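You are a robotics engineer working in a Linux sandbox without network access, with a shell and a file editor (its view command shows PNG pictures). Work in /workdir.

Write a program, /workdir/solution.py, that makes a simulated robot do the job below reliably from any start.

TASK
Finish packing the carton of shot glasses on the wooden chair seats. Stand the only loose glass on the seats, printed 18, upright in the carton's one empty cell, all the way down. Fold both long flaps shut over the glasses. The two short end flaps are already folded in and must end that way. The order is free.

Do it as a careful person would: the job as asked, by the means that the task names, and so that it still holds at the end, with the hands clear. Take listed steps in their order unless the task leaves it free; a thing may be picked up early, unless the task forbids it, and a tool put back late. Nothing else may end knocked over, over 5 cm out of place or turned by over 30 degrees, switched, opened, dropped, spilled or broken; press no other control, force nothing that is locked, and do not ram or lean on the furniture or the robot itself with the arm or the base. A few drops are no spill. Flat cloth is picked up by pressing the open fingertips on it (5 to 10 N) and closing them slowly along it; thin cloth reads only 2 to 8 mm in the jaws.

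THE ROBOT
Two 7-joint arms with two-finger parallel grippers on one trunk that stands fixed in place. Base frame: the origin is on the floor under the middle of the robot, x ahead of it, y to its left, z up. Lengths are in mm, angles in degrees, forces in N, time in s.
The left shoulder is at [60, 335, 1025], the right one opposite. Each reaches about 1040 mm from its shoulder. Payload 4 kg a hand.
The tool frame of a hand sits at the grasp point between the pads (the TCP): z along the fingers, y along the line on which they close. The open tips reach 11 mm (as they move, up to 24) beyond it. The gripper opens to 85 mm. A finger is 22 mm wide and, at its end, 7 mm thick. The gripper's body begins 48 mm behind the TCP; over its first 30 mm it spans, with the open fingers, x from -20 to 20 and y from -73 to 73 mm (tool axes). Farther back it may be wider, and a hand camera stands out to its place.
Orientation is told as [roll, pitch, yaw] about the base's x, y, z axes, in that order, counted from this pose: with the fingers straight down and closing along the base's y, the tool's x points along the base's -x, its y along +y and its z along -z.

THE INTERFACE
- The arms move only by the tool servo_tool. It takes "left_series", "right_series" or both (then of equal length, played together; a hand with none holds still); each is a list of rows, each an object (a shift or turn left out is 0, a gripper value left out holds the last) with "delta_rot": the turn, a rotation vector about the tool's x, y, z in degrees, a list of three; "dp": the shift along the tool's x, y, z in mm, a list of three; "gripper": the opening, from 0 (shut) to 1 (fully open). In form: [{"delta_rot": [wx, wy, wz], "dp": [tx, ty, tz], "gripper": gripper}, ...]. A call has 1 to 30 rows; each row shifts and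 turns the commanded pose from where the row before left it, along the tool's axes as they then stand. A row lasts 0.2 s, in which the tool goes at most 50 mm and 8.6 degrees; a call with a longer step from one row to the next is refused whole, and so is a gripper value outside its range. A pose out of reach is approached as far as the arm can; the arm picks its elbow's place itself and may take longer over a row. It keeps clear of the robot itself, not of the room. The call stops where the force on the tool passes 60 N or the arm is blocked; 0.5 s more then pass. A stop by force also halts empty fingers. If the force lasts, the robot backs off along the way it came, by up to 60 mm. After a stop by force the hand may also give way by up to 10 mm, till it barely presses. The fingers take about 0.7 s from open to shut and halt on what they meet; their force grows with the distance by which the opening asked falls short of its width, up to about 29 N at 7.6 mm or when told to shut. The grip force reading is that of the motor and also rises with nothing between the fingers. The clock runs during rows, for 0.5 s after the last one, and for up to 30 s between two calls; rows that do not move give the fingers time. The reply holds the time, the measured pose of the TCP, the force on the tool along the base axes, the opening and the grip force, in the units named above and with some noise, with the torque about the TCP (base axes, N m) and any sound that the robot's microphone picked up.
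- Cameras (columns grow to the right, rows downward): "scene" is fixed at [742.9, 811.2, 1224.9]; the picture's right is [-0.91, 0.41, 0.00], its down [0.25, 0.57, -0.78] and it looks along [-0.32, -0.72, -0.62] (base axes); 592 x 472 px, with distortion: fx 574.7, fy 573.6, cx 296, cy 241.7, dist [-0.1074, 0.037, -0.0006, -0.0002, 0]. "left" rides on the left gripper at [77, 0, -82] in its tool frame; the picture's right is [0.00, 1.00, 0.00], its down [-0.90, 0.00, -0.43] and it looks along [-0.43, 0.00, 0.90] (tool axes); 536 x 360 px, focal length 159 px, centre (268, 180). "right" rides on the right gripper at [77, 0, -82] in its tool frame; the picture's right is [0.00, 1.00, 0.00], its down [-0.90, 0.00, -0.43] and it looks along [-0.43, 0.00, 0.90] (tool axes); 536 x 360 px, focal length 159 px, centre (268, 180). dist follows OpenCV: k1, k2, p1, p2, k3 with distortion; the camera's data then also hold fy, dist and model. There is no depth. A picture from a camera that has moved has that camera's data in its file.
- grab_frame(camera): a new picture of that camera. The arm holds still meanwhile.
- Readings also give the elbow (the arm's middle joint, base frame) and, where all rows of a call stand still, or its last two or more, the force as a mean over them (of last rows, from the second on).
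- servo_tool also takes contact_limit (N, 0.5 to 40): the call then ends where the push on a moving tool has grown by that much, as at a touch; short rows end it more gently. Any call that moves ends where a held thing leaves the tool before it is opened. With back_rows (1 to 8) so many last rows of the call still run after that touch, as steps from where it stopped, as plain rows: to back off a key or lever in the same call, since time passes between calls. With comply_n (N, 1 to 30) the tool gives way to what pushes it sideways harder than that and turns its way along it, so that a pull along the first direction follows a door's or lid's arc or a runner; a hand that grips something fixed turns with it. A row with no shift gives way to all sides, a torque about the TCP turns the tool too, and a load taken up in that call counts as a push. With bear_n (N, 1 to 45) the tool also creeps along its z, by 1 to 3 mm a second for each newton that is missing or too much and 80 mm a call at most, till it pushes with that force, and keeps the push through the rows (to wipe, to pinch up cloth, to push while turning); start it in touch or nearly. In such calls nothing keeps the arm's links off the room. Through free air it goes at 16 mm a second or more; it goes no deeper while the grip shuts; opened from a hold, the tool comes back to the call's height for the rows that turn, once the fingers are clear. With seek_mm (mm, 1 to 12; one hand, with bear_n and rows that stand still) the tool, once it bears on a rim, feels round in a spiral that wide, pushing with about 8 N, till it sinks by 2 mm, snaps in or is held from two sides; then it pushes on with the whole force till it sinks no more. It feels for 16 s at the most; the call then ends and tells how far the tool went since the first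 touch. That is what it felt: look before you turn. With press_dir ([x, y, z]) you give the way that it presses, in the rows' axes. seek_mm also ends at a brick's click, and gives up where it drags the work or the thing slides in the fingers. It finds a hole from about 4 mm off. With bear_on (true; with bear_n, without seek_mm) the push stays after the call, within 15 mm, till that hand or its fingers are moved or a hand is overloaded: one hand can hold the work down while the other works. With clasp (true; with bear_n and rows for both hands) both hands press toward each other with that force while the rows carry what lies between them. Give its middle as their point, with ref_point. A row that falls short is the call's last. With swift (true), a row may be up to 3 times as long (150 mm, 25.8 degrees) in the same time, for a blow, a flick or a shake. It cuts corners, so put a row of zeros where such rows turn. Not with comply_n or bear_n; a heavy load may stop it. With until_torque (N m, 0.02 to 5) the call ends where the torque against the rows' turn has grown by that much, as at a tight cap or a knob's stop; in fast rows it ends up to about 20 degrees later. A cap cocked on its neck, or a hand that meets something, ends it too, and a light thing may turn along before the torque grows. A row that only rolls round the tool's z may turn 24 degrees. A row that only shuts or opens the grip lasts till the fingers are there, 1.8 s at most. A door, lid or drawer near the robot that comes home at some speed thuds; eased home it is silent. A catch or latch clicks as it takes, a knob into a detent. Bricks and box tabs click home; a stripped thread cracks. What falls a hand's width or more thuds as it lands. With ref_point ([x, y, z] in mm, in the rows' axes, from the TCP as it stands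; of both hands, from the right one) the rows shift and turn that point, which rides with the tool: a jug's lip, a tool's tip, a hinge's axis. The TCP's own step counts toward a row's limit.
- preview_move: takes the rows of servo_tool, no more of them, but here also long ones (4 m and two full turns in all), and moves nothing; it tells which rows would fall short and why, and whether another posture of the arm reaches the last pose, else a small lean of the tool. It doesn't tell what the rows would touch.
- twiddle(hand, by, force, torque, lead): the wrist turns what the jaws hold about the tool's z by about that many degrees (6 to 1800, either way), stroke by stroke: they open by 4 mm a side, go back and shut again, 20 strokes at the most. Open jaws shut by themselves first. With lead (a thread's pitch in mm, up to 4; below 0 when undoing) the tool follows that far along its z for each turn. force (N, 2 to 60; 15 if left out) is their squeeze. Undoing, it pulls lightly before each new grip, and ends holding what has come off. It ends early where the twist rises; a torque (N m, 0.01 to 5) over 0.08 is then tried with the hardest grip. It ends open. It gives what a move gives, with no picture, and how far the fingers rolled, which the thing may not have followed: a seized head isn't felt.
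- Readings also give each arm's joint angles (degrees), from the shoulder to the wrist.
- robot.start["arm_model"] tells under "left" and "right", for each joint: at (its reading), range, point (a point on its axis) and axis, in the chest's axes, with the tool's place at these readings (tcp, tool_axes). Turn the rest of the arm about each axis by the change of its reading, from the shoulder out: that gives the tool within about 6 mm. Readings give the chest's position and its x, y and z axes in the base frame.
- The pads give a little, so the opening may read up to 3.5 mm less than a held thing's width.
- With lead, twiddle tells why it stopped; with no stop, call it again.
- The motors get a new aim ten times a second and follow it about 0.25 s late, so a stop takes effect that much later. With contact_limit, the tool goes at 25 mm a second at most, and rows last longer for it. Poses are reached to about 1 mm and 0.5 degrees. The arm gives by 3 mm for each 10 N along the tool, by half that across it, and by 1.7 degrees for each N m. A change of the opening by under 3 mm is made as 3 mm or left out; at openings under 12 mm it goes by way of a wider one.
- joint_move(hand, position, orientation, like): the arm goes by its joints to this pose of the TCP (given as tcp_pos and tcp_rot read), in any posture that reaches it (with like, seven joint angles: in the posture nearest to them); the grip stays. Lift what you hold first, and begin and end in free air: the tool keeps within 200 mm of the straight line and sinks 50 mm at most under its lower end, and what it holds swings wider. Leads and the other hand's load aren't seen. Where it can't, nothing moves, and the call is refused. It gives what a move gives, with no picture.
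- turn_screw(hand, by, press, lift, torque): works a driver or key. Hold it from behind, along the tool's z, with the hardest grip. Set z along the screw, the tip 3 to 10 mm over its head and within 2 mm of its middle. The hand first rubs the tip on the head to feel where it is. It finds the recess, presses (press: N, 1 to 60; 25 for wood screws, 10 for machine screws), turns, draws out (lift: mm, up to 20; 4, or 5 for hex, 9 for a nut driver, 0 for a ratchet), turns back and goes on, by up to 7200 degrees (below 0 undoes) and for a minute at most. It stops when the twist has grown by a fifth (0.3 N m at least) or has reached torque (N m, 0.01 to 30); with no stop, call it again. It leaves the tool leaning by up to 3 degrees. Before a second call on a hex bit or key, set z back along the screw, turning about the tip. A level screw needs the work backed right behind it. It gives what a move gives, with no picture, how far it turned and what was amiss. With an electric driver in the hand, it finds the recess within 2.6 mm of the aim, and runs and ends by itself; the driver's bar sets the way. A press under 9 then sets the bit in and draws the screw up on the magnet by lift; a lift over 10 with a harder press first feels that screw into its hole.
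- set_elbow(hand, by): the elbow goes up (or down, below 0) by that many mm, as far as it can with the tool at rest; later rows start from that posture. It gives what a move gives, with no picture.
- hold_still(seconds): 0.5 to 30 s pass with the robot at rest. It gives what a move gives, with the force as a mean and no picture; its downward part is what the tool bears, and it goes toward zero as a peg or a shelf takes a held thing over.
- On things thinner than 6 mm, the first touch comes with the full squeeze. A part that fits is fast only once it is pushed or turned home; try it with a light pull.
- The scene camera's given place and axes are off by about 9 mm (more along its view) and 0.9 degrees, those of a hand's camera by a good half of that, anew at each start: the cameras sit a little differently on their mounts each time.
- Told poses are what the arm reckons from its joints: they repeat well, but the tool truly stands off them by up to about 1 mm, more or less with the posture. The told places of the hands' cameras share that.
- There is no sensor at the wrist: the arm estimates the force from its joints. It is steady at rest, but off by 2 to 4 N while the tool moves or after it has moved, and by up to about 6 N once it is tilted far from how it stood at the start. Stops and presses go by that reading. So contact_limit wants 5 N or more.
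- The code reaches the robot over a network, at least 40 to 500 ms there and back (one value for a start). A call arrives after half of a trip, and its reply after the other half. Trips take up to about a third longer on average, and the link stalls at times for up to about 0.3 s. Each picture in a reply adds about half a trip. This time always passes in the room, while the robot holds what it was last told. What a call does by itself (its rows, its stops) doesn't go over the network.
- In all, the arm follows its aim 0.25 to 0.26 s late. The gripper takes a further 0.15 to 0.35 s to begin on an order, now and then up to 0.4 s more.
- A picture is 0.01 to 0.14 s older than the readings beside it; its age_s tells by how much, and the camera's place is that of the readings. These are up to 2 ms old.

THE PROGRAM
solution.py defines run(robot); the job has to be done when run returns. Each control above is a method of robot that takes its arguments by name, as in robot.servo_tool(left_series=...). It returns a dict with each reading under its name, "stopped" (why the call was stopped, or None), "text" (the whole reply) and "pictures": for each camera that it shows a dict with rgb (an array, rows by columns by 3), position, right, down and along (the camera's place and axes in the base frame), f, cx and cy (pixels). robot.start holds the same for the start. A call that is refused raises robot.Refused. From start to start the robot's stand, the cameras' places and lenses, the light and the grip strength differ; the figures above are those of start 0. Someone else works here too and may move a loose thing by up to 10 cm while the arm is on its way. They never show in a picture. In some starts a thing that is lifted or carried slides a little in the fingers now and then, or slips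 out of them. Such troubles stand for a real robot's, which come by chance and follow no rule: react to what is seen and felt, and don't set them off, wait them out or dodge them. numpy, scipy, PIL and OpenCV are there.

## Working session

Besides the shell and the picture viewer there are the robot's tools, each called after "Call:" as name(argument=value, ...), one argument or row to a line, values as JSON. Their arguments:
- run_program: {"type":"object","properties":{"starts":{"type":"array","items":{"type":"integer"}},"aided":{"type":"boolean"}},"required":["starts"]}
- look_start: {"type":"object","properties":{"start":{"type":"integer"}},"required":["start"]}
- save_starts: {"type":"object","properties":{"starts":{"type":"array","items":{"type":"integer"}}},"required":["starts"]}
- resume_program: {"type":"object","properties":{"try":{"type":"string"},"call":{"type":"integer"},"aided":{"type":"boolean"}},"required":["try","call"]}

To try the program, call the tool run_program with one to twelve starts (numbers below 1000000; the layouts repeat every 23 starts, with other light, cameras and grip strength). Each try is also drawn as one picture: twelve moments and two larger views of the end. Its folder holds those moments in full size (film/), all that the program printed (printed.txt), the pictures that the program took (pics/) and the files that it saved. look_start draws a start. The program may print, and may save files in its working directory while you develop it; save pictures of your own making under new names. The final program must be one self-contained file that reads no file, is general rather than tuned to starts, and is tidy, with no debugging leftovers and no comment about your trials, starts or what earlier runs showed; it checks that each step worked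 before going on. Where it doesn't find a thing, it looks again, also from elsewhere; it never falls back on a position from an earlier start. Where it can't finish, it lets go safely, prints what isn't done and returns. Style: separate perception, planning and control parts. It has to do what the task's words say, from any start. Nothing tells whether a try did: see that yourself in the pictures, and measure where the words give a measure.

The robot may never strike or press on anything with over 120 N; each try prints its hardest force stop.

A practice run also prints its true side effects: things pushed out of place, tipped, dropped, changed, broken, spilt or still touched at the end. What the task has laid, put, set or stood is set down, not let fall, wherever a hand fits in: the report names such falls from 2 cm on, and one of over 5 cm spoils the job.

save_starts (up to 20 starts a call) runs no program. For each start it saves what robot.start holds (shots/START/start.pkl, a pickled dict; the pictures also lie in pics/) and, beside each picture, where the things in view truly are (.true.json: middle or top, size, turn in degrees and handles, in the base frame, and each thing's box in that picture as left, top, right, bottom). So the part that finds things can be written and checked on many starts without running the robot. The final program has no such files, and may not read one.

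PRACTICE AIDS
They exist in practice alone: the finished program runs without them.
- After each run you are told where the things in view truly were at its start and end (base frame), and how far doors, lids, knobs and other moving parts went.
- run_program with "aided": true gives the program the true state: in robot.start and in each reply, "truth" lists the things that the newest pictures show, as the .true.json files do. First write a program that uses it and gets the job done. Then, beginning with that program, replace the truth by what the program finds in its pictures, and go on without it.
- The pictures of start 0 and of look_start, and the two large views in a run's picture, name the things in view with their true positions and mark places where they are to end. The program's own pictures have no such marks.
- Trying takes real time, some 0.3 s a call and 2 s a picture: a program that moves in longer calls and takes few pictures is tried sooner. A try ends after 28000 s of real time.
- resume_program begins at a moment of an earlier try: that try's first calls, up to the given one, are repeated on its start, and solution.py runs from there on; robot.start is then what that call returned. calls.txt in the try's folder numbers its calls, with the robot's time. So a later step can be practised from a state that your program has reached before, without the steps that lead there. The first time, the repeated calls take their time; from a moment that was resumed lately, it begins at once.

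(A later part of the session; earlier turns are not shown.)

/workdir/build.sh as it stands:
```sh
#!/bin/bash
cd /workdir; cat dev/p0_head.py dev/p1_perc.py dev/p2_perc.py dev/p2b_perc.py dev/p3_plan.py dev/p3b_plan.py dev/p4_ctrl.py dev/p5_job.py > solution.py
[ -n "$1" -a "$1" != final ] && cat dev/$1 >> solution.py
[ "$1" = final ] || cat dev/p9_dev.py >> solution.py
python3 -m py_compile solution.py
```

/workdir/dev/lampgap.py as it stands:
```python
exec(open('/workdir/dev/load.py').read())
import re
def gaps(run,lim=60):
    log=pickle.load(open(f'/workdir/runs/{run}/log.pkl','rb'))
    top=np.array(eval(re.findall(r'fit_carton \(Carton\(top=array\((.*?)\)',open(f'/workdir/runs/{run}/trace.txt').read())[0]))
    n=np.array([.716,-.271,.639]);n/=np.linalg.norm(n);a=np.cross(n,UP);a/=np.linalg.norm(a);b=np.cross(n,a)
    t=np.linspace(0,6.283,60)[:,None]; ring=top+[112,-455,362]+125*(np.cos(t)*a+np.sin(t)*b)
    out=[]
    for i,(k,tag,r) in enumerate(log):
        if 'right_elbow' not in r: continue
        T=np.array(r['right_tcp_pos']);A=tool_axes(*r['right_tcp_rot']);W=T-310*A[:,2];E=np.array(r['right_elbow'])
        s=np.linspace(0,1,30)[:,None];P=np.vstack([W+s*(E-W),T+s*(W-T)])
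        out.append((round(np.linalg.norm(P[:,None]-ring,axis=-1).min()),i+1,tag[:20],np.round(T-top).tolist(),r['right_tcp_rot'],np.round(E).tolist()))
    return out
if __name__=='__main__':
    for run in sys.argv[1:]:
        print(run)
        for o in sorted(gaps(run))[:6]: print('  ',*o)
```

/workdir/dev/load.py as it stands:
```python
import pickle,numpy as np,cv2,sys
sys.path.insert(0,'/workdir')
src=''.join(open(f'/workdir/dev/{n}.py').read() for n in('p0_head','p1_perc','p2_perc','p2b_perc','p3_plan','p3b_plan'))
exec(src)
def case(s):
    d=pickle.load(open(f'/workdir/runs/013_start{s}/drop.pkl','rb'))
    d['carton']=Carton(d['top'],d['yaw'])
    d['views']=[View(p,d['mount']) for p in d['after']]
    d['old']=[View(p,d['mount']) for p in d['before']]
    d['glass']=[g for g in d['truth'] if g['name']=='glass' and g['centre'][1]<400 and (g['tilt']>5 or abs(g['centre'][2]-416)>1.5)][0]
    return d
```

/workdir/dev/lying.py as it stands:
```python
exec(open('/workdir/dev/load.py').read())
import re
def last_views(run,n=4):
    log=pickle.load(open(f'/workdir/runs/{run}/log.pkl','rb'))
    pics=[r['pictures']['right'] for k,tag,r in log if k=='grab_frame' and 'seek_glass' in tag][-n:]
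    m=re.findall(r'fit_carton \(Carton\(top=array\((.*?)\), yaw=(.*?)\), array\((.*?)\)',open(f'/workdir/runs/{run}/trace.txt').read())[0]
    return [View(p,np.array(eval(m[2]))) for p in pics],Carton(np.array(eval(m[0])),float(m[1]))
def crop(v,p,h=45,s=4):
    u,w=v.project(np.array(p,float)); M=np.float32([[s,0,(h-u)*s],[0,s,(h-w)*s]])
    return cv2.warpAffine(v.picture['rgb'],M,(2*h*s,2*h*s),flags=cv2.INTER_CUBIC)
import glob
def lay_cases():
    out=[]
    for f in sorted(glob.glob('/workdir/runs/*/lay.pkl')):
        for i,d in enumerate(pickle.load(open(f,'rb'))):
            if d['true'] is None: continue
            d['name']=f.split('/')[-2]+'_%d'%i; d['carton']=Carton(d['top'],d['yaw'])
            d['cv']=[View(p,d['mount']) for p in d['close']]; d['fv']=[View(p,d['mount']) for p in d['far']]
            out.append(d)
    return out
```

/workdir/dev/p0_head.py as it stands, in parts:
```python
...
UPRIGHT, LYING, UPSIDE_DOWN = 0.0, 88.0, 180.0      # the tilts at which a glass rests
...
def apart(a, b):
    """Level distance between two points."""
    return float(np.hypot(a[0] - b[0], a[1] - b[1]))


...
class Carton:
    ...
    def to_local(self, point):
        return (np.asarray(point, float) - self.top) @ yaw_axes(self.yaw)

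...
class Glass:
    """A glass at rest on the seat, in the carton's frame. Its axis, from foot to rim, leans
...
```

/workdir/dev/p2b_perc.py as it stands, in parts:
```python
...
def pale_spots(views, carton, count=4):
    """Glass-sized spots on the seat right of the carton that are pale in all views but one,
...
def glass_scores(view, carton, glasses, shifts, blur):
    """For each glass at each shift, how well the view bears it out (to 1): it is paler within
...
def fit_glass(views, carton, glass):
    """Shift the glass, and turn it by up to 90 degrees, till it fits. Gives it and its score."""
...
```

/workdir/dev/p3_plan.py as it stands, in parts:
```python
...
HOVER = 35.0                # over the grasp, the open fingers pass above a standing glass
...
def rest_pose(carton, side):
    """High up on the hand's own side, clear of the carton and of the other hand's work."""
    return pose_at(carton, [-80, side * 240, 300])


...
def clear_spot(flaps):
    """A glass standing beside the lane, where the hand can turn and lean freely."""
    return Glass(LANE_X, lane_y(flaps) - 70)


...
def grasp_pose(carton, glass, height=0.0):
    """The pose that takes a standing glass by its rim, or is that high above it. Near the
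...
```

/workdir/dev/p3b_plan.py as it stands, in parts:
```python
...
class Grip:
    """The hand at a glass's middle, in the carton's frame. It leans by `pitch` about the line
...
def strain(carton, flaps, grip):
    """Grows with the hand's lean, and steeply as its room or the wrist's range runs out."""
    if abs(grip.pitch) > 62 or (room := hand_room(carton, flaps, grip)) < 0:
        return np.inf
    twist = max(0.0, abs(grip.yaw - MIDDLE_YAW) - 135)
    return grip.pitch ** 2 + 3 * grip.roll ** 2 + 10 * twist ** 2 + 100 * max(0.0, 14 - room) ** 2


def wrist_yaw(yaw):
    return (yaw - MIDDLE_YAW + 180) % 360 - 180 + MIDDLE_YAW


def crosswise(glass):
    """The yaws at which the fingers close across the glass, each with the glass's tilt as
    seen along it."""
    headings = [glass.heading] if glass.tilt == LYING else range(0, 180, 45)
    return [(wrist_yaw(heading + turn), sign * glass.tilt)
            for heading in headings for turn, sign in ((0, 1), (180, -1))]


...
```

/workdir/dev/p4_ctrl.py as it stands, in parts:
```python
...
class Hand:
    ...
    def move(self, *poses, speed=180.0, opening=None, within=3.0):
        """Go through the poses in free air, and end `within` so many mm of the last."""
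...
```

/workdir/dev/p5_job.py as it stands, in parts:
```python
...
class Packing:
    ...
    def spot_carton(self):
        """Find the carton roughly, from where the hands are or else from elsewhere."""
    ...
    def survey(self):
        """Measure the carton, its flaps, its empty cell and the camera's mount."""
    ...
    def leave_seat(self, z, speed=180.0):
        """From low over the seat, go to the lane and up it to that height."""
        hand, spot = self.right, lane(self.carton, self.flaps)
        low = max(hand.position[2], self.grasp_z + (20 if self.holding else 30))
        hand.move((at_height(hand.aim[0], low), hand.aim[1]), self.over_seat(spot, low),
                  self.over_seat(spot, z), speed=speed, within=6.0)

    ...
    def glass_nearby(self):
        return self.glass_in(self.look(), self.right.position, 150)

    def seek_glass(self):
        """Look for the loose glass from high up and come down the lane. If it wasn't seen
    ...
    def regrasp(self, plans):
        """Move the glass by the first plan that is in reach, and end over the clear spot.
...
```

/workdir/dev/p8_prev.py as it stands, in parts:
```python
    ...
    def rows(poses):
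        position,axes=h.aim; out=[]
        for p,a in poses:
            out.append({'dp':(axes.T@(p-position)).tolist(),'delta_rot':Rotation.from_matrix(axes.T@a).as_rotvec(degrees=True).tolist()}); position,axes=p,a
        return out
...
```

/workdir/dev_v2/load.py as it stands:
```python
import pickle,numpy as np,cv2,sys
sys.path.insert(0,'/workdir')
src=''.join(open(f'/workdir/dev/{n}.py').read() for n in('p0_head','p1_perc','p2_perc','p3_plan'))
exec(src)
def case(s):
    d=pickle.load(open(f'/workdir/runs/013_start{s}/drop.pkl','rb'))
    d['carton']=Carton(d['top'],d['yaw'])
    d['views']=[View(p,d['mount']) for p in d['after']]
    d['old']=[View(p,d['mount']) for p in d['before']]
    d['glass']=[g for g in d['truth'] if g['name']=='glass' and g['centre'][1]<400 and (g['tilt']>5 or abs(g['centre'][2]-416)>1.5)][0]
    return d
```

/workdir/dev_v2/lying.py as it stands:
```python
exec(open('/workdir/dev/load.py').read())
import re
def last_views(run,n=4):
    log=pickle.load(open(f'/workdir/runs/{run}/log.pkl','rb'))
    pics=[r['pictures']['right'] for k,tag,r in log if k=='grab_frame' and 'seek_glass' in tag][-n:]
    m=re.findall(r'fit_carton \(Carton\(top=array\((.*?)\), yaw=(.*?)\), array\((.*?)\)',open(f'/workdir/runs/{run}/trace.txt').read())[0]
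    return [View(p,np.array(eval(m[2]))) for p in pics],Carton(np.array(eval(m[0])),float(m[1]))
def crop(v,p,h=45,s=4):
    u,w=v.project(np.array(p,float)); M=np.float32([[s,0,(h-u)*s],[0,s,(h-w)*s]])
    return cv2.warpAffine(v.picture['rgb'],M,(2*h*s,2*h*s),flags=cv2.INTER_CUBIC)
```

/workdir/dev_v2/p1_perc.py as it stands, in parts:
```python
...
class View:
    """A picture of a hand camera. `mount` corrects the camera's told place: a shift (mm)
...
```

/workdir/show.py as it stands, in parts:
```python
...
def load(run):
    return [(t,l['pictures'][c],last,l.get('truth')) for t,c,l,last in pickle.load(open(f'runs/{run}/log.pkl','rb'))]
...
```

```bash
cd /workdir && cat > dev/p8_fall.py <<'E'


# DEV ONLY: the robot first lays the glass somewhere, then the normal program runs
_plain=run
def _plans_to(carton,flaps,glass,goal):
    out=[]
    for (yaw,tilt),pitch in product(crosswise(glass),range(-60,61,6)):
        take=Grip(glass.middle,yaw,0,pitch)
        for gy,gt in crosswise(goal):
            out.append((take,Grip(goal.middle,gy,0.,(pitch+gt-tilt+180)%360-180)))
        if glass.tilt==LYING==goal.tilt:
            out.append((Grip(glass.middle,wrist_yaw(yaw+90)),Grip(goal.middle,wrist_yaw(yaw+90+goal.heading-glass.heading),0.,pitch)))
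    cost=[strain(carton,flaps,a)+strain(carton,flaps,b) for a,b in out]
    return [out[i] for i in np.argsort(cost) if cost[i]<np.inf]
def run(robot):
    rng=np.random.default_rng(int(abs(robot.start['pictures']['right']['rgb'].astype(int).sum()))+SEED)
    job=Packing(robot); job.spot_carton(); job.survey(); h=job.right; c=job.carton
    g=job.seek_glass(); h.move(grasp_pose(c,g,HOVER)); g=job.glass_nearby()
    h.move(grasp_pose(c,g,20)); h.move(grasp_pose(c,g,HOVER)); g=job.glass_nearby()
    spot=clear_spot(job.flaps); lie=lambda hd: replace(spot,tilt=LYING,heading=hd)
    kind=rng.choice(KINDS)
    goals={'wall':[lie(180.),Glass(rng.uniform(-70,-35),-110,LYING,rng.choice([0.,180.]))],
           'upside':[lie(180.),lie(0.),Glass(rng.uniform(-70,-20),rng.uniform(-280,-150),UPSIDE_DOWN)],
           'stand':[Glass(rng.uniform(-70,-30),rng.uniform(-170,-125))],
           'free':[lie(180.),Glass(rng.uniform(-75,10),rng.uniform(-330,-140),LYING,rng.uniform(-180,180))]}[kind]
    for goal in goals:
        if not job.regrasp(_plans_to(c,job.flaps,g,goal)): print('harness lost it'); break
        g=goal
    print('laid',kind,goal)
    job.leave_seat(700); h.move(rest_pose(c,-1),opening=85)
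    start=dict(h.reading); start['pictures']=robot.start['pictures']
    class R:
        Refused=robot.Refused
        def __getattr__(s,n): return start if n=='start' else getattr(robot,n)
    _plain(R())
KINDS=['wall','upside','stand']; SEED=0
E
./build.sh p8_fall.py; python3 - <<'E'
import pickle,numpy as np
for s in range(23):
    st=pickle.load(open(f'/workdir/shots/{s}/start.pkl','rb'))
    rng=np.random.default_rng(int(abs(st['pictures']['right']['rgb'].astype(int).sum())))
    print(s,rng.choice(['wall','upside','stand']),end='; ')
E
```

```text
0 stand; 1 upside; 2 wall; 3 wall; 4 upside; 5 stand; 6 stand; 7 upside; 8 upside; 9 stand; 10 wall; 11 stand; 12 upside; 13 upside; 14 upside; 15 upside; 16 wall; 17 upside; 18 stand; 19 stand; 20 stand; 21 stand; 22 wall; 
```

Call:
run_program(
  starts=[10,16,7,8,9,11],
  aided=true,
)

```text
start 10: the program ran to its end; ended at 275 s after 168 calls; force stops 0; side effects: none; picture: runs/024_start10/film.png
truly, at the start (base frame, mm): glass middle [440.0, -200.0, 413.0], turned 180.0 degrees; carton B second row middle cell top [463.0, 120.0, 385.0], turned 180.0 degrees; carton b wide flap middle [490.0, 18.0, 499.0], turned to 112.0 degrees (shut 0.0, open 170.0); carton b narrow flap middle [490.0, 216.0, 483.0], turned to 112.0 degrees (shut 0.0, open 170.0); ring light head middle [602.0, -335.0, 813.0], turned to 0.0 degrees (shut -55.0, open 8.0); glass middle [463.0, 175.0, 416.0], turned 37.0 degrees; smallest bag pack middle [683.0, 325.0, 438.0]; glass middle [518.0, 175.0, 416.0], turned -109.0 degrees; carton b near dust flap middle [399.0, 120.0, 450.0], turned to -0.0 degrees (shut 0.0, open 125.0); glass middle [408.0, 175.0, 416.0], turned 120.0 degrees; short bag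 pack middle [670.0, 320.0, 422.0], turned -94.0 degrees; glass middle [573.0, 175.0, 416.0], turned 33.0 degrees; carton b far dust flap middle [581.0, 120.0, 450.0], turned to -0.0 degrees (shut 0.0, open 125.0); medium bag pack middle [660.0, 317.0, 406.0], turned -88.0 degrees; right wooden chair middle [610.0, -239.0, 495.0], turned 178.0 degrees; left wooden chair middle [628.0, 184.0, 495.0], turned 178.0 degrees
truly, at the end (base frame, mm): glass middle [442.0, 12.0, 406.0], turned -92.0 degrees; carton B second row middle cell top [463.0, 120.0, 385.0], turned 180.0 degrees; carton b wide flap middle [490.0, 18.0, 499.0], turned to 112.0 degrees (shut 0.0, open 170.0); carton b narrow flap middle [490.0, 216.0, 483.0], turned to 112.0 degrees (shut 0.0, open 170.0); ring light head middle [602.0, -335.0, 813.0], turned to 0.1 degrees (shut -55.0, open 8.0); carton b near dust flap middle [399.0, 120.0, 450.0], turned to -0.0 degrees (shut 0.0, open 125.0); glass middle [408.0, 65.0, 416.0], turned -18.0 degrees; glass middle [408.0, 175.0, 416.0], turned 120.0 degrees; glass middle [463.0, 65.0, 416.0], turned -173.0 degrees; glass middle [463.0, 175.0, 416.0], turned 37.0 degrees; glass middle [518.0, 65.0, 416.0], turned -115.0 degrees; glass middle [518.0, 175.0, 416.0], turned -109.0 degrees; right wooden chair middle [610.0, -239.0, 495.0], turned 178.0 degrees; smallest bag pack middle [683.0, 325.0, 438.0]; glass middle [408.0, 120.0, 416.0], turned -144.0 degrees; glass middle [573.0, 65.0, 416.0], turned -33.0 degrees
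truly, parts that move: carton b wide flap turns from 0 (shut) to 170 (open) degrees: 112 at the start, 112 to 112 on the way, 112 at the end; carton b narrow flap turns from 0 (shut) to 170 (open) degrees: 112 at the start, 112 to 112 on the way, 112 at the end; ring light head turns from -55 (shut) to 8 (open) degrees: 0 at the start, 0 to 0.1 on the way, 0.1 at the end; carton b near dust flap turns from 0 (shut) to 125 (open) degrees: -0 at the start, -0 to -0 on the way, -0 at the end; carton b far dust flap turns from 0 (shut) to 125 (open) degrees: -0 at the start, -0 to -0 on the way, -0 at the end; ring light power button slides from 0 (shut) to 2 (open) mm: -0 at the start, -0 to -0 on the way, -0 at the end; bottom cabinet door turns from 0 (shut) to 92 (open) degrees: -0 at the start, -0 to -0 on the way, -0 at the end
laid wall Glass(x=-49.706825223648764, y=-110, tilt=88.0, heading=np.float64(0.0))
Stopped: the glass was not found on the seats.
Not done: the glass is not in its cell; the long flaps are not both shut.

start 16: the program ran to its end; ended at 344 s after 183 calls; force stops 0; side effects: none; picture: runs/024_start16/film.png
truly, at the start (base frame, mm): glass middle [490.0, -200.0, 413.0], turned 180.0 degrees; carton B second row middle cell top [513.0, 120.0, 385.0], turned 180.0 degrees; carton b wide flap middle [540.0, 18.0, 499.0], turned to 112.0 degrees (shut 0.0, open 170.0); carton b narrow flap middle [540.0, 216.0, 483.0], turned to 112.0 degrees (shut 0.0, open 170.0); ring light head middle [652.0, -335.0, 813.0], turned to 0.0 degrees (shut -55.0, open 8.0); glass middle [645.0, 650.0, 781.0], turned -85.0 degrees; glass middle [715.0, 650.0, 781.0], turned -73.0 degrees; smallest bag pack middle [733.0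, 325.0, 438.0]; short bag pack middle [720.0, 320.0, 422.0], turned -94.0 degrees; ring light middle [678.0, -309.0, 556.0], turned 180.0 degrees; medium bag pack middle [710.0, 317.0, 406.0], turned -88.0 degrees; right wooden chair middle [660.0, -239.0, 495.0], turned 178.0 degrees; long bag pack middle [706.0, 315.0, 390.0], turned -92.0 degrees; ring light power button middle [634.0, -322.0, 406.0], slid to -0.0 (shut 0.0, open 2.0); left wooden chair middle [678.0, 184.0, 495.0], turned 178.0 degrees; glass middle [623.0, 175.0, 416.0], turned 33.0 degrees
truly, at the end (base frame, mm): carton B second row middle cell top [513.0, 120.0, 385.0], turned 180.0 degrees; carton b wide flap middle [540.0, 86.0, 452.0], turned to -0.0 degrees (shut 0.0, open 170.0); carton b narrow flap middle [540.0, 170.0, 452.0], turned to -0.0 degrees (shut 0.0, open 170.0); ring light head middle [652.0, -335.0, 813.0], turned to 0.1 degrees (shut -55.0, open 8.0); glass middle [645.0, 650.0, 781.0], turned -85.0 degrees; carton b near dust flap middle [449.0, 120.0, 450.0], turned to -0.0 degrees (shut 0.0, open 125.0); glass middle [715.0, 650.0, 781.0], turned -73.0 degrees; glass middle [458.0, 175.0, 416.0], turned 120.0 degrees; glass middle [458.0, 65.0, 416.0], turned -18.0 degrees; glass middle [513.0, 175.0, 416.0], turned 37.0 degrees; glass middle [513.0, 65.0, 416.0], turned -173.0 degrees; glass middle [568.0, 175.0, 416.0], turned -109.0 degrees; glass middle [568.0, 65.0, 416.0], turned -115.0 degrees; right wooden chair middle [660.0, -239.0, 495.0], turned 178.0 degrees; smallest bag pack middle [733.0, 325.0, 438.0]; glass middle [458.0, 120.0, 416.0], turned -144.0 degrees
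truly, parts that move: carton b wide flap turns from 0 (shut) to 170 (open) degrees: 112 at the start, -0 to 112 on the way, -0 at the end; carton b narrow flap turns from 0 (shut) to 170 (open) degrees: 112 at the start, -0 to 112 on the way, -0 at the end; ring light head turns from -55 (shut) to 8 (open) degrees: 0 at the start, 0 to 0.1 on the way, 0.1 at the end; ring light power button slides from 0 (shut) to 2 (open) mm: -0 at the start, -0 to -0 on the way, -0 at the end; carton b near dust flap turns from 0 (shut) to 125 (open) degrees: -0 at the start, -0 to -0 on the way, -0 at the end; carton b far dust flap turns from 0 (shut) to 125 (open) degrees: -0 at the start, -0 to -0 on the way, -0 at the end
laid stand Glass(x=-42.69821552780678, y=-150.23519551907432, tilt=0.0, heading=0.0)
Done: the glass stands in its cell and both long flaps are shut.

start 7: the program ran to its end; ended at 404 s after 261 calls; force stops 0; side effects: none; picture: runs/024_start7/film.png
truly, at the start (base frame, mm): glass middle [440.0, -200.0, 413.0], turned 180.0 degrees; carton B second row middle cell top [463.0, 120.0, 385.0], turned 180.0 degrees; carton b wide flap middle [490.0, 18.0, 499.0], turned to 112.0 degrees (shut 0.0, open 170.0); carton b narrow flap middle [490.0, 216.0, 483.0], turned to 112.0 degrees (shut 0.0, open 170.0); ring light head middle [602.0, -335.0, 813.0], turned to 0.0 degrees (shut -55.0, open 8.0); smallest bag pack middle [683.0, 325.0, 438.0]; short bag pack middle [670.0, 320.0, 422.0], turned -94.0 degrees; medium bag pack middle [660.0, 317.0, 406.0], turned -88.0 degrees; right wooden chair middle [610.0, -239.0, 495.0], turned 178.0 degrees; long bag pack middle [656.0, 315.0, 390.0], turned -92.0 degrees; ring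 light middle [628.0, -309.0, 556.0], turned 180.0 degrees; glass middle [518.0, 65.0, 416.0], turned -115.0 degrees; glass middle [518.0, 175.0, 416.0], turned -109.0 degrees; glass middle [573.0, 65.0, 416.0], turned -33.0 degrees; carton b far dust flap middle [581.0, 120.0, 450.0], turned to -0.0 degrees (shut 0.0, open 125.0); glass middle [573.0, 175.0, 416.0], turned 33.0 degrees
truly, at the end (base frame, mm): glass middle [449.0, -166.0, 413.0], turned -17.0 degrees; carton B second row middle cell top [463.0, 120.0, 385.0], turned 180.0 degrees; carton b wide flap middle [490.0, 18.0, 499.0], turned to 112.0 degrees (shut 0.0, open 170.0); carton b narrow flap middle [490.0, 216.0, 483.0], turned to 112.0 degrees (shut 0.0, open 170.0); ring light head middle [602.0, -335.0, 813.0], turned to 0.2 degrees (shut -55.0, open 8.0); carton b near dust flap middle [399.0, 120.0, 450.0], turned to -0.0 degrees (shut 0.0, open 125.0); glass middle [408.0, 65.0, 416.0], turned -18.0 degrees; glass middle [408.0, 175.0, 416.0], turned 120.0 degrees; glass middle [463.0, 65.0, 416.0], turned -173.0 degrees; glass middle [463.0, 175.0, 416.0], turned 37.0 degrees; glass middle [518.0, 65.0, 416.0], turned -115.0 degrees; glass middle [518.0, 175.0, 416.0], turned -109.0 degrees; right wooden chair middle [610.0, -239.0, 495.0], turned 178.0 degrees; glass middle [408.0, 120.0, 416.0], turned -144.0 degrees; smallest bag pack middle [683.0, 325.0, 438.0]; glass middle [573.0, 65.0, 416.0], turned -33.0 degrees
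truly, parts that move: carton b wide flap turns from 0 (shut) to 170 (open) degrees: 112 at the start, 112 to 112 on the way, 112 at the end; carton b narrow flap turns from 0 (shut) to 170 (open) degrees: 112 at the start, 112 to 112 on the way, 112 at the end; ring light head turns from -55 (shut) to 8 (open) degrees: 0 at the start, 0 to 0.2 on the way, 0.2 at the end; carton b far dust flap turns from 0 (shut) to 125 (open) degrees: -0 at the start, -0 to -0 on the way, -0 at the end; ring light power button slides from 0 (shut) to 2 (open) mm: -0 at the start, -0 to -0 on the way, -0 at the end; carton b near dust flap turns from 0 (shut) to 125 (open) degrees: -0 at the start, -0 to -0 on the way, -0 at the end
laid upside Glass(x=-21.57048708520314, y=-236.9654898820765, tilt=180.0, heading=0.0)
Stopped: the glass was not found on the seats.
Not done: the glass is not in its cell; the long flaps are not both shut.

start 8: the program ran to its end; ended at 286 s after 178 calls; force stops 0; side effects: none; picture: runs/024_start8/film.png
truly, at the start (base frame, mm): glass middle [490.0, -200.0, 413.0], turned 180.0 degrees; carton B second row middle cell top [513.0, 120.0, 385.0], turned 180.0 degrees; carton b wide flap middle [540.0, 18.0, 499.0], turned to 112.0 degrees (shut 0.0, open 170.0); carton b narrow flap middle [540.0, 216.0, 483.0], turned to 112.0 degrees (shut 0.0, open 170.0); ring light head middle [652.0, -335.0, 813.0], turned to 0.0 degrees (shut -55.0, open 8.0); carton b near dust flap middle [449.0, 120.0, 450.0], turned to -0.0 degrees (shut 0.0, open 125.0); glass middle [458.0, 175.0, 416.0], turned 120.0 degrees; glass middle [513.0, 175.0, 416.0], turned 37.0 degrees; glass middle [568.0, 175.0, 416.0], turned -109.0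 degrees; glass middle [458.0, 120.0, 416.0], turned -144.0 degrees; divider middle [540.0, 120.0, 413.0], turned 180.0 degrees; carton b far dust flap middle [631.0, 120.0, 450.0], turned to -0.0 degrees (shut 0.0, open 125.0); carton middle [540.0, 120.0, 416.0], turned 180.0 degrees; glass middle [568.0, 120.0, 416.0], turned -118.0 degrees; glass middle [623.0, 175.0, 416.0], turned 33.0 degrees; glass middle [458.0, 65.0, 416.0], turned -18.0 degrees
truly, at the end (base frame, mm): glass middle [513.0, 122.0, 416.0], turned -180.0 degrees; carton B second row middle cell top [513.0, 120.0, 385.0], turned 180.0 degrees; carton b wide flap middle [540.0, 86.0, 452.0], turned to -0.0 degrees (shut 0.0, open 170.0); carton b narrow flap middle [540.0, 170.0, 452.0], turned to -0.0 degrees (shut 0.0, open 170.0); ring light head middle [652.0, -335.0, 813.0], turned to 0.1 degrees (shut -55.0, open 8.0); carton b near dust flap middle [449.0, 120.0, 450.0], turned to -0.0 degrees (shut 0.0, open 125.0); glass middle [458.0, 65.0, 416.0], turned -18.0 degrees; glass middle [458.0, 175.0, 416.0], turned 120.0 degrees; glass middle [513.0, 65.0, 416.0], turned -173.0 degrees; glass middle [513.0, 175.0, 416.0], turned 37.0 degrees; glass middle [568.0, 65.0, 416.0], turned -115.0 degrees; glass middle [568.0, 175.0, 416.0], turned -109.0 degrees; right wooden chair middle [660.0, -239.0, 495.0], turned 178.0 degrees; glass middle [458.0, 120.0, 416.0], turned -144.0 degrees; smallest bag pack middle [733.0, 325.0, 438.0]; glass middle [623.0, 65.0, 416.0], turned -33.0 degrees
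truly, parts that move: carton b wide flap turns from 0 (shut) to 170 (open) degrees: 112 at the start, -0 to 112 on the way, -0 at the end; carton b narrow flap turns from 0 (shut) to 170 (open) degrees: 112 at the start, -0 to 112 on the way, -0 at the end; ring light head turns from -55 (shut) to 8 (open) degrees: 0 at the start, 0 to 0.1 on the way, 0.1 at the end; carton b near dust flap turns from 0 (shut) to 125 (open) degrees: -0 at the start, -0 to -0 on the way, -0 at the end; carton b far dust flap turns from 0 (shut) to 125 (open) degrees: -0 at the start, -0 to -0 on the way, -0 at the end; ring light power button slides from 0 (shut) to 2 (open) mm: -0 at the start, -0 to -0 on the way, -0 at the end
laid stand Glass(x=-58.41575453393489, y=-159.05976810704414, tilt=0.0, heading=0.0)
Done: the glass stands in its cell and both long flaps are shut.

start 9: the program ran to its end; ended at 259 s after 162 calls; force stops 0; side effects: none; picture: runs/024_start9/film.png
truly, at the start (base frame, mm): glass middle [490.0, -250.0, 413.0], turned 180.0 degrees; carton B second row middle cell top [513.0, 70.0, 385.0], turned 180.0 degrees; carton b wide flap middle [540.0, -32.0, 499.0], turned to 112.0 degrees (shut 0.0, open 170.0); carton b narrow flap middle [540.0, 166.0, 483.0], turned to 112.0 degrees (shut 0.0, open 170.0); ring light head middle [652.0, -385.0, 813.0], turned to 0.0 degrees (shut -55.0, open 8.0); glass middle [513.0, 15.0, 416.0], turned -173.0 degrees; glass middle [568.0, 15.0, 416.0], turned -115.0 degrees; glass middle [458.0, 15.0, 416.0], turned -18.0 degrees; carton b near dust flap middle [449.0, 70.0, 450.0], turned to -0.0 degrees (shut 0.0, open 125.0); right wooden chair middle [660.0, -289.0, 495.0],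 turned 178.0 degrees; glass middle [623.0, 15.0, 416.0], turned -33.0 degrees; carton b far dust flap middle [631.0, 70.0, 450.0], turned to -0.0 degrees (shut 0.0, open 125.0); divider middle [540.0, 70.0, 413.0], turned 180.0 degrees; glass middle [568.0, 70.0, 416.0], turned -118.0 degrees; ring light middle [678.0, -359.0, 556.0], turned 180.0 degrees; glass middle [458.0, 70.0, 416.0], turned -144.0 degrees
truly, at the end (base frame, mm): glass middle [513.0, 70.0, 416.0], turned -90.0 degrees; carton B second row middle cell top [513.0, 70.0, 385.0], turned 180.0 degrees; carton b wide flap middle [540.0, 36.0, 452.0], turned to -0.0 degrees (shut 0.0, open 170.0); carton b narrow flap middle [540.0, 120.0, 452.0], turned to -0.0 degrees (shut 0.0, open 170.0); ring light head middle [652.0, -385.0, 813.0], turned to 0.1 degrees (shut -55.0, open 8.0); glass middle [645.0, 600.0, 781.0], turned -85.0 degrees; carton b near dust flap middle [449.0, 70.0, 450.0], turned to -0.0 degrees (shut 0.0, open 125.0); glass middle [458.0, 125.0, 416.0], turned 120.0 degrees; glass middle [458.0, 15.0, 416.0], turned -18.0 degrees; glass middle [513.0, 125.0, 416.0], turned 37.0 degrees; glass middle [513.0, 15.0, 416.0], turned -173.0 degrees; glass middle [568.0, 15.0, 416.0], turned -115.0 degrees; glass middle [568.0, 125.0, 416.0], turned -109.0 degrees; right wooden chair middle [660.0, -289.0, 495.0], turned 178.0 degrees; glass middle [458.0, 70.0, 416.0], turned -144.0 degrees; smallest bag pack middle [733.0, 275.0, 438.0]
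truly, parts that move: carton b wide flap turns from 0 (shut) to 170 (open) degrees: 112 at the start, -0 to 112 on the way, -0 at the end; carton b narrow flap turns from 0 (shut) to 170 (open) degrees: 112 at the start, -0 to 112 on the way, -0 at the end; ring light head turns from -55 (shut) to 8 (open) degrees: 0 at the start, 0 to 0.1 on the way, 0.1 at the end; carton b near dust flap turns from 0 (shut) to 125 (open) degrees: -0 at the start, -0 to -0 on the way, -0 at the end; carton b far dust flap turns from 0 (shut) to 125 (open) degrees: -0 at the start, -0 to -0 on the way, -0 at the end
laid stand Glass(x=-58.24128505591298, y=-167.9041873678408, tilt=0.0, heading=0.0)
Done: the glass stands in its cell and both long flaps are shut.

start 11: the program ran to its end; ended at 274 s after 178 calls; force stops 0; side effects: none; picture: runs/024_start11/film.png
truly, at the start (base frame, mm): glass middle [490.0, -200.0, 413.0], turned 180.0 degrees; carton B second row middle cell top [513.0, 120.0, 385.0], turned 180.0 degrees; carton b wide flap middle [540.0, 18.0, 499.0], turned to 112.0 degrees (shut 0.0, open 170.0); carton b narrow flap middle [540.0, 216.0, 483.0], turned to 112.0 degrees (shut 0.0, open 170.0); ring light head middle [652.0, -335.0, 813.0], turned to 0.0 degrees (shut -55.0, open 8.0); right wooden chair middle [660.0, -239.0, 495.0], turned 178.0 degrees; ring light middle [678.0, -309.0, 556.0], turned 180.0 degrees; glass middle [513.0, 65.0, 416.0], turned -173.0 degrees; carton b near dust flap middle [449.0, 120.0, 450.0], turned to -0.0 degrees (shut 0.0, open 125.0); glass middle [568.0, 65.0, 416.0], turned -115.0 degrees; ring light power button middle [634.0, -322.0, 406.0], slid to -0.0 (shut 0.0, open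 2.0); glass middle [458.0, 65.0, 416.0], turned -18.0 degrees; glass middle [623.0, 65.0, 416.0], turned -33.0 degrees; glass middle [458.0, 175.0, 416.0], turned 120.0 degrees; carton b far dust flap middle [631.0, 120.0, 450.0], turned to -0.0 degrees (shut 0.0, open 125.0); glass middle [513.0, 175.0, 416.0], turned 37.0 degrees
truly, at the end (base frame, mm): glass middle [513.0, 121.0, 416.0], turned -180.0 degrees; carton B second row middle cell top [513.0, 120.0, 385.0], turned 180.0 degrees; carton b wide flap middle [540.0, 86.0, 452.0], turned to -0.0 degrees (shut 0.0, open 170.0); carton b narrow flap middle [540.0, 170.0, 452.0], turned to -0.0 degrees (shut 0.0, open 170.0); ring light head middle [652.0, -335.0, 813.0], turned to 0.1 degrees (shut -55.0, open 8.0); carton b near dust flap middle [449.0, 120.0, 450.0], turned to -0.0 degrees (shut 0.0, open 125.0); glass middle [458.0, 175.0, 416.0], turned 120.0 degrees; glass middle [458.0, 65.0, 416.0], turned -18.0 degrees; glass middle [715.0, 650.0, 781.0], turned -73.0 degrees; glass middle [513.0, 175.0, 416.0], turned 37.0 degrees; glass middle [513.0, 65.0, 416.0], turned -173.0 degrees; glass middle [568.0, 65.0, 416.0], turned -115.0 degrees; glass middle [568.0, 175.0, 416.0], turned -109.0 degrees; right wooden chair middle [660.0, -239.0, 495.0], turned 178.0 degrees; glass middle [458.0, 120.0, 416.0], turned -144.0 degrees; smallest bag pack middle [733.0, 325.0, 438.0]
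truly, parts that move: carton b wide flap turns from 0 (shut) to 170 (open) degrees: 112 at the start, -0 to 112 on the way, -0 at the end; carton b narrow flap turns from 0 (shut) to 170 (open) degrees: 112 at the start, -0 to 112 on the way, -0 at the end; ring light head turns from -55 (shut) to 8 (open) degrees: 0 at the start, 0 to 0.1 on the way, 0.1 at the end; carton b near dust flap turns from 0 (shut) to 125 (open) degrees: -0 at the start, -0 to -0 on the way, -0 at the end; ring light power button slides from 0 (shut) to 2 (open) mm: -0 at the start, -0 to -0 on the way, -0 at the end; carton b far dust flap turns from 0 (shut) to 125 (open) degrees: -0 at the start, -0 to -0 on the way, -0 at the end
laid stand Glass(x=-53.599563142551254, y=-143.0869149979273, tilt=0.0, heading=0.0)
Done: the glass stands in its cell and both long flaps are shut.
```

```bash
cd /workdir; grep -n -E "= (find_fallen|regrasp)|(feel_down|set_opening)<regrasp" runs/024_start7/trace.txt | sed 's/np.float64//g' | cut -c1-170; python3 - <<'E'
import pickle
for s in (7,):
  log=pickle.load(open(f'/workdir/runs/024_start{s}/log.pkl','rb'))
  last=None
  for i,(k,tag,r) in enumerate(log):
    g=[(g['centre'],g['tilt']) for g in r.get('truth',[]) if g['name']=='glass' and g['centre'][1]<20]
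    if g and g!=last and not tag.startswith(('swing','raise')): print(i+1,tag[:30],g); last=g
E
grep -c . runs/024_start16/trace.txt; grep -n -E "= (find_|regrasp)" runs/024_start16/trace.txt | sed 's/np.float64//g' | cut -c1-120 | tail -32;  python3 dev/lampgap.py 024_start{10,16,7,8,9,11} | cut -c1-150 | grep -A1 start
```

```text
45:36 feel_down<regrasp<w 53.0 r [435.3, -192.8, 421.8] [0.3, 42.2, 135.1] F [-0.9, 0.4, 1.8] o 85.3 0.1  []
46:37 set_opening<regrasp<w 54.4 r [435.5, -192.8, 422.3] [0.2, 42.2, 135.6] F [-0.2, 1.2, 0.9] o 47.6 37.2  []
67:58 feel_down<regrasp<w 87.1 r [435.4, -165.4, 414.8] [0.0, -46.3, 0.2] F [0.5, 0.5, 1.8] o 47.6 37.5 stopped in row 26 (right hand): the force on the tool changed by a
68:59 set_opening<regrasp<w 88.3 r [435.5, -165.5, 414.8] [0.0, -46.3, 0.2] F [0.7, 0.3, 1.6] o 85.3 0.0  []
77:   = regrasp True
88:78 feel_down<regrasp<w 113.2 r [445.7, -160.5, 418.1] [0.0, 0.2, 180.0] F [-0.9, -0.5, 0.2] o 85.3 0.0  []
89:79 set_opening<regrasp<w 114.8 r [444.8, -161.3, 418.2] [0.1, 0.1, 180.0] F [-0.4, -0.4, 0.6] o 47.6 38.1  []
102:92 feel_down<regrasp<w 136.4 r [444.7, -165.3, 418.3] [0.1, 0.0, 0.0] F [-0.7, 0.8, 1.8] o 47.6 37.7 stopped in row 28 (right hand): the force on the tool changed by 
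103:93 set_opening<regrasp<w 137.8 r [444.7, -165.3, 418.3] [0.1, 0.0, 0.0] F [-0.3, 0.5, 1.0] o 85.3 0.1  []
110:   = regrasp True
119:108 feel_down<regrasp<w 155.7 r [436.0, -160.9, 413.7] [-0.4, -47.9, 0.3] F [-0.4, 0.5, 0.3] o 85.3 0.1  []
120:109 set_opening<regrasp<w 157.1 r [436.4, -160.7, 414.5] [-0.3, -48.0, 0.2] F [-1.5, 1.5, 0.5] o 47.6 37.4  []
141:130 feel_down<regrasp<w 189.1 r [461.3, -117.6, 421.5] [0.1, 44.0, -179.7] F [-0.7, 0.3, 1.5] o 47.6 37.4 stopped in row 26 (right hand): the force on the tool change
142:131 set_opening<regrasp<w 190.7 r [460.7, -118.2, 421.8] [0.1, 44.0, -179.7] F [0.2, 0.7, 0.6] o 85.3 0.2  []
157:   = regrasp True
207:   = find_fallen_glass Glass(x=(-17.39999999999999), y=(-237.59999999999997), tilt=88.0, heading=(-28.0))
222:194 feel_down<regrasp<w<pack_glass 291.7 r [473.5, -116.6, 417.1] [0.1, 0.0, 152.1] F [-0.6, -0.6, 1.1] o 85.3 0.1  []
223:195 set_opening<regrasp<w<pack_glass 293.6 r [473.6, -116.7, 417.3] [0.0, 0.0, 152.1] F [0.1, 0.0, 0.4] o 48.0 37.9  []
240:212 feel_down<regrasp<w<pack_glass 319.5 r [445.4, -165.2, 417.1] [-0.2, 0.0, -0.1] F [-1.5, 0.3, 2.4] o 48.0 37.8 stopped in row 28 (right hand): the force on the to
241:213 set_opening<regrasp<w<pack_glass 320.9 r [445.4, -165.3, 417.0] [0.2, 0.3, -0.1] F [-0.2, 0.0, 1.9] o 85.3 0.1  []
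246:   = regrasp True
278:   = find_fallen_glass None
308:   = find_fallen_glass None
1 move<survey [([440.0, -200.0, 413.0], 0)]
37 set_opening<regrasp<w [([442.0, -199.0, 413.0], 0)]
58 feel_down<regrasp<w [([445.0, -165.0, 406.0], 88)]
59 set_opening<regrasp<w [([445.0, -166.0, 406.0], 89)]
79 set_opening<regrasp<w [([445.0, -162.0, 406.0], 88)]
92 feel_down<regrasp<w [([444.0, -165.0, 406.0], 88)]
93 set_opening<regrasp<w [([444.0, -165.0, 406.0], 89)]
109 set_opening<regrasp<w [([444.0, -161.0, 406.0], 89)]
130 feel_down<regrasp<w [([470.0, -117.0, 414.0], 178)]
131 set_opening<regrasp<w [([470.0, -118.0, 413.0], 180)]
195 set_opening<regrasp<w<pack_gla [([471.0, -115.0, 413.0], 180)]
212 feel_down<regrasp<w<pack_glass [([448.0, -165.0, 413.0], 180)]
213 set_opening<regrasp<w<pack_gla [([449.0, -166.0, 413.0], 180)]
215
18:   = find_empty_cell (-27.5, 0.0)
19:   = find_flaps {-1: Flap(side=-1, width=100.0, angle=111.0), 1: Flap(side=1, width=66.5, angle=109.5)}
22:   = find_loose_glass [ 490.1 -199.5  443.2]
26:   = find_loose_glass [ 491.6 -199.4  442.4]
30:   = find_loose_glass [ 491.4 -199.6  442.2]
83:   = regrasp True
103:   = find_empty_cell (-27.5, 0.0)
104:   = find_flaps {-1: Flap(side=-1, width=100.0, angle=111.0), 1: Flap(side=1, width=66.5, angle=111.0)}
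107:   = find_loose_glass [498.3 -28.2 442.8]
161:   = regrasp True
163:   = find_loose_glass [ 498.  -165.   441.6]
166:   = find_loose_glass [ 497.9 -165.3  441.7]
169:   = find_loose_glass [ 498.  -165.4  442.3]
024_start10
   112 1 move<survey [36.0, -253.0, 313.0] [0.1, -0.1, -0.1] [373.0, -285.0, 1302.0]
--
024_start16
   117 72 swing<regrasp<w [-45.0, -298.0, 28.0] [-0.2, -0.1, 0.0] [475.0, -289.0, 1082.0]
--
024_start7
   105 124 swing<regrasp<w [-40.0, -283.0, 29.0] [-0.1, 14.8, 179.9] [480.0, -303.0, 1038.0]
--
024_start8
   111 120 swing<regrasp<w<pack [-44.0, -298.0, 28.0] [0.1, 0.1, 0.2] [477.0, -306.0, 1076.0]
--
024_start9
   117 72 swing<regrasp<w [-45.0, -299.0, 28.0] [0.1, 0.0, 0.2] [477.0, -334.0, 1084.0]
--
024_start11
   125 19 move<<module> [-50.0, -321.0, 24.0] [0.0, 0.2, -0.1] [465.0, -242.0, 1095.0]
```

```bash
cd /workdir && cat > dev/sets.py <<'E'
exec(open('/workdir/dev/lying.py').read())
import os
def run_sets(run):
    log=pickle.load(open(f'/workdir/runs/{run}/log.pkl','rb')); tr=open(f'/workdir/runs/{run}/trace.txt').read()
    m=[x for x in re.findall(r'fit_carton \(Carton\(top=array\((.*?)\), yaw=(.*?)\), array\((.*?)\)',tr)][1]
    c=Carton(np.array(eval(m[0])),float(m[1])); mount=np.array(eval(m[2])); out=[]; cur=[]
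    for k,tag,r in log:
        if 'seek_glass<pack' not in tag: cur=[]; continue
        if k=='grab_frame':
            cur.append(r)
            if len(cur)==9:
                T=[g for q in cur for g in q.get('truth',[]) if g['name']=='glass' and c.to_local(g['centre'])[1]<-100]
                out.append(dict(name=run,pics=[q['pictures']['right'] for q in cur],mount=mount,top=c.top,yaw=c.yaw,truth=T[0] if T else None)); cur=[]
    return out
def load_sets():
    S=pickle.load(open('/workdir/dev/sets.pkl','rb'))
    for d in S: d['carton']=Carton(d['top'],d['yaw']); d['views']=[View(p,d['mount']) for p in d['pics']]
    return S
if __name__=='__main__' and sys.argv[1:2]==['make']:
    S=[]
    for d in sorted(glob.glob('/workdir/runs/0[2-9]*_start*')):
        try: S+=run_sets(os.path.basename(d))
        except Exception as e: pass
    pickle.dump(S,open('/workdir/dev/sets.pkl','wb'))
    for i,d in enumerate(S): print(i,d['name'],d['truth'] and (np.round(Carton(d['top'],d['yaw']).to_local(d['truth']['centre'])),d['truth']['tilt'],d['truth']['size']))
E
python3 dev/sets.py make; cat > dev/v1.py <<'E'
exec(open('/workdir/dev/sets.py').read())
S=load_sets(); rows=[]
for i in map(int,sys.argv[1:]):
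    d=S[i]; rows.append(np.hstack([crop(v,d['truth']['centre'],40,2) for v in d['views']]))
cv2.imwrite('/workdir/v/crops.png',np.vstack(rows)[...,::-1])
E
```

```text
0 023_start10 (array([  -2., -250.,  -46.]), 88, [51.0, 51.0, 62.0])
1 023_start11 (array([ -20., -210.,  -45.]), 88, [51.0, 51.0, 62.0])
2 023_start12 (array([   5., -213.,  -46.]), 89, [51.0, 51.0, 62.0])
3 023_start3 (array([ -67., -279.,  -46.]), 89, [51.0, 51.0, 62.0])
4 023_start9 (array([ -52., -264.,  -44.]), 88, [51.0, 51.0, 62.0])
5 024_start10 (array([ -49., -109.,  -45.]), 88, [51.0, 51.0, 62.0])
6 024_start10 (array([ -49., -109.,  -45.]), 88, [51.0, 51.0, 62.0])
7 024_start7 (array([ -20., -239.,  -38.]), 180, [51.0, 51.0, 62.0])
8 024_start7 (array([ -41., -287.,  -38.]), 180, [51.0, 51.0, 62.0])
9 024_start7 (array([ -41., -287.,  -38.]), 180, [51.0, 51.0, 62.0])
```

```bash
cd /workdir && python3 dev/v1.py 5 7 8 1; cat > dev/t_fit3.py <<'E'
exec(open('/workdir/dev/sets.py').read())
np.set_printoptions(precision=2,suppress=True)
S=load_sets()
for i in (5,7,8,1):
    d=S[i]; c=d['carton']; vs=d['views']; p=c.to_local(d['truth']['centre'])
    print(i,'spots',[round(apart(s,p)) for s in pale_spots(vs,c,8)])
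    for t,h in((LYING,0.),(LYING,180.),(UPSIDE_DOWN,0.),(UPRIGHT,0.)):
        g,s=fit_glass(vs,c,Glass(p[0],p[1],t,h))
        print('  ',t,round(g.heading),round(apart((g.x,g.y),p),1),round(float(s),2),np.array([glass_scores(v,c,[g],np.zeros((1,3)),1.0)[0,0] for v in vs]))
E
python3 dev/t_fit3.py
```

```text
5 spots [237, 3, 151, 267, 209, 180, 163, 182]
   88.0 4 1.6 0.33 [0.19 0.6  0.32 0.02 0.58 0.26 0.12 0.55 0.27]
   88.0 100 18.1 0.31 [ 0.45  0.58  0.41 -0.03  0.46  0.41  0.02  0.33  0.15]
   180.0 0 13.7 0.18 [0.29 0.31 0.19 0.01 0.18 0.27 0.02 0.19 0.15]
   0.0 0 22.7 0.31 [0.51 0.58 0.39 0.08 0.37 0.13 0.11 0.37 0.28]
7 spots [4, 101, 28, 130, 34, 73, 68, 146]
   88.0 -22 4.8 0.39 [ 0.47  0.53  0.44  0.35  0.54  0.47  0.34 -0.07  0.44]
   88.0 282 10.6 0.3 [0.5  0.2  0.32 0.4  0.34 0.33 0.24 0.07 0.26]
   180.0 0 2.2 0.32 [0.28 0.4  0.33 0.09 0.35 0.39 0.28 0.23 0.51]
   0.0 0 1.6 0.45 [0.5  0.74 0.32 0.5  0.5  0.66 0.03 0.41 0.34]
8 spots [11, 90, 30, 39, 108, 148, 191, 20]
   88.0 -99 2.4 0.31 [0.33 0.05 0.37 0.43 0.38 0.2  0.39 0.17 0.49]
   88.0 236 1.8 0.33 [0.32 0.26 0.32 0.33 0.37 0.24 0.32 0.34 0.45]
   180.0 0 6.0 0.33 [0.39 0.25 0.32 0.35 0.34 0.41 0.15 0.33 0.5 ]
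   0.0 0 4.3 0.44 [0.29 0.43 0.35 0.53 0.45 0.41 0.47 0.37 0.59]
1 spots [7, 23, 127, 35, 157, 75, 98, 182]
   88.0 -92 22.4 0.38 [0.38 0.52 0.38 0.22 0.37 0.42 0.34 0.44 0.34]
   88.0 175 2.3 0.62 [0.67 0.86 0.62 0.42 0.88 0.61 0.38 0.46 0.73]
   180.0 0 10.8 0.41 [0.39 0.56 0.4  0.3  0.64 0.45 0.13 0.13 0.49]
   0.0 0 11.2 0.28 [0.42 0.39 0.5  0.3  0.3  0.13 0.26 0.   0.15]
```

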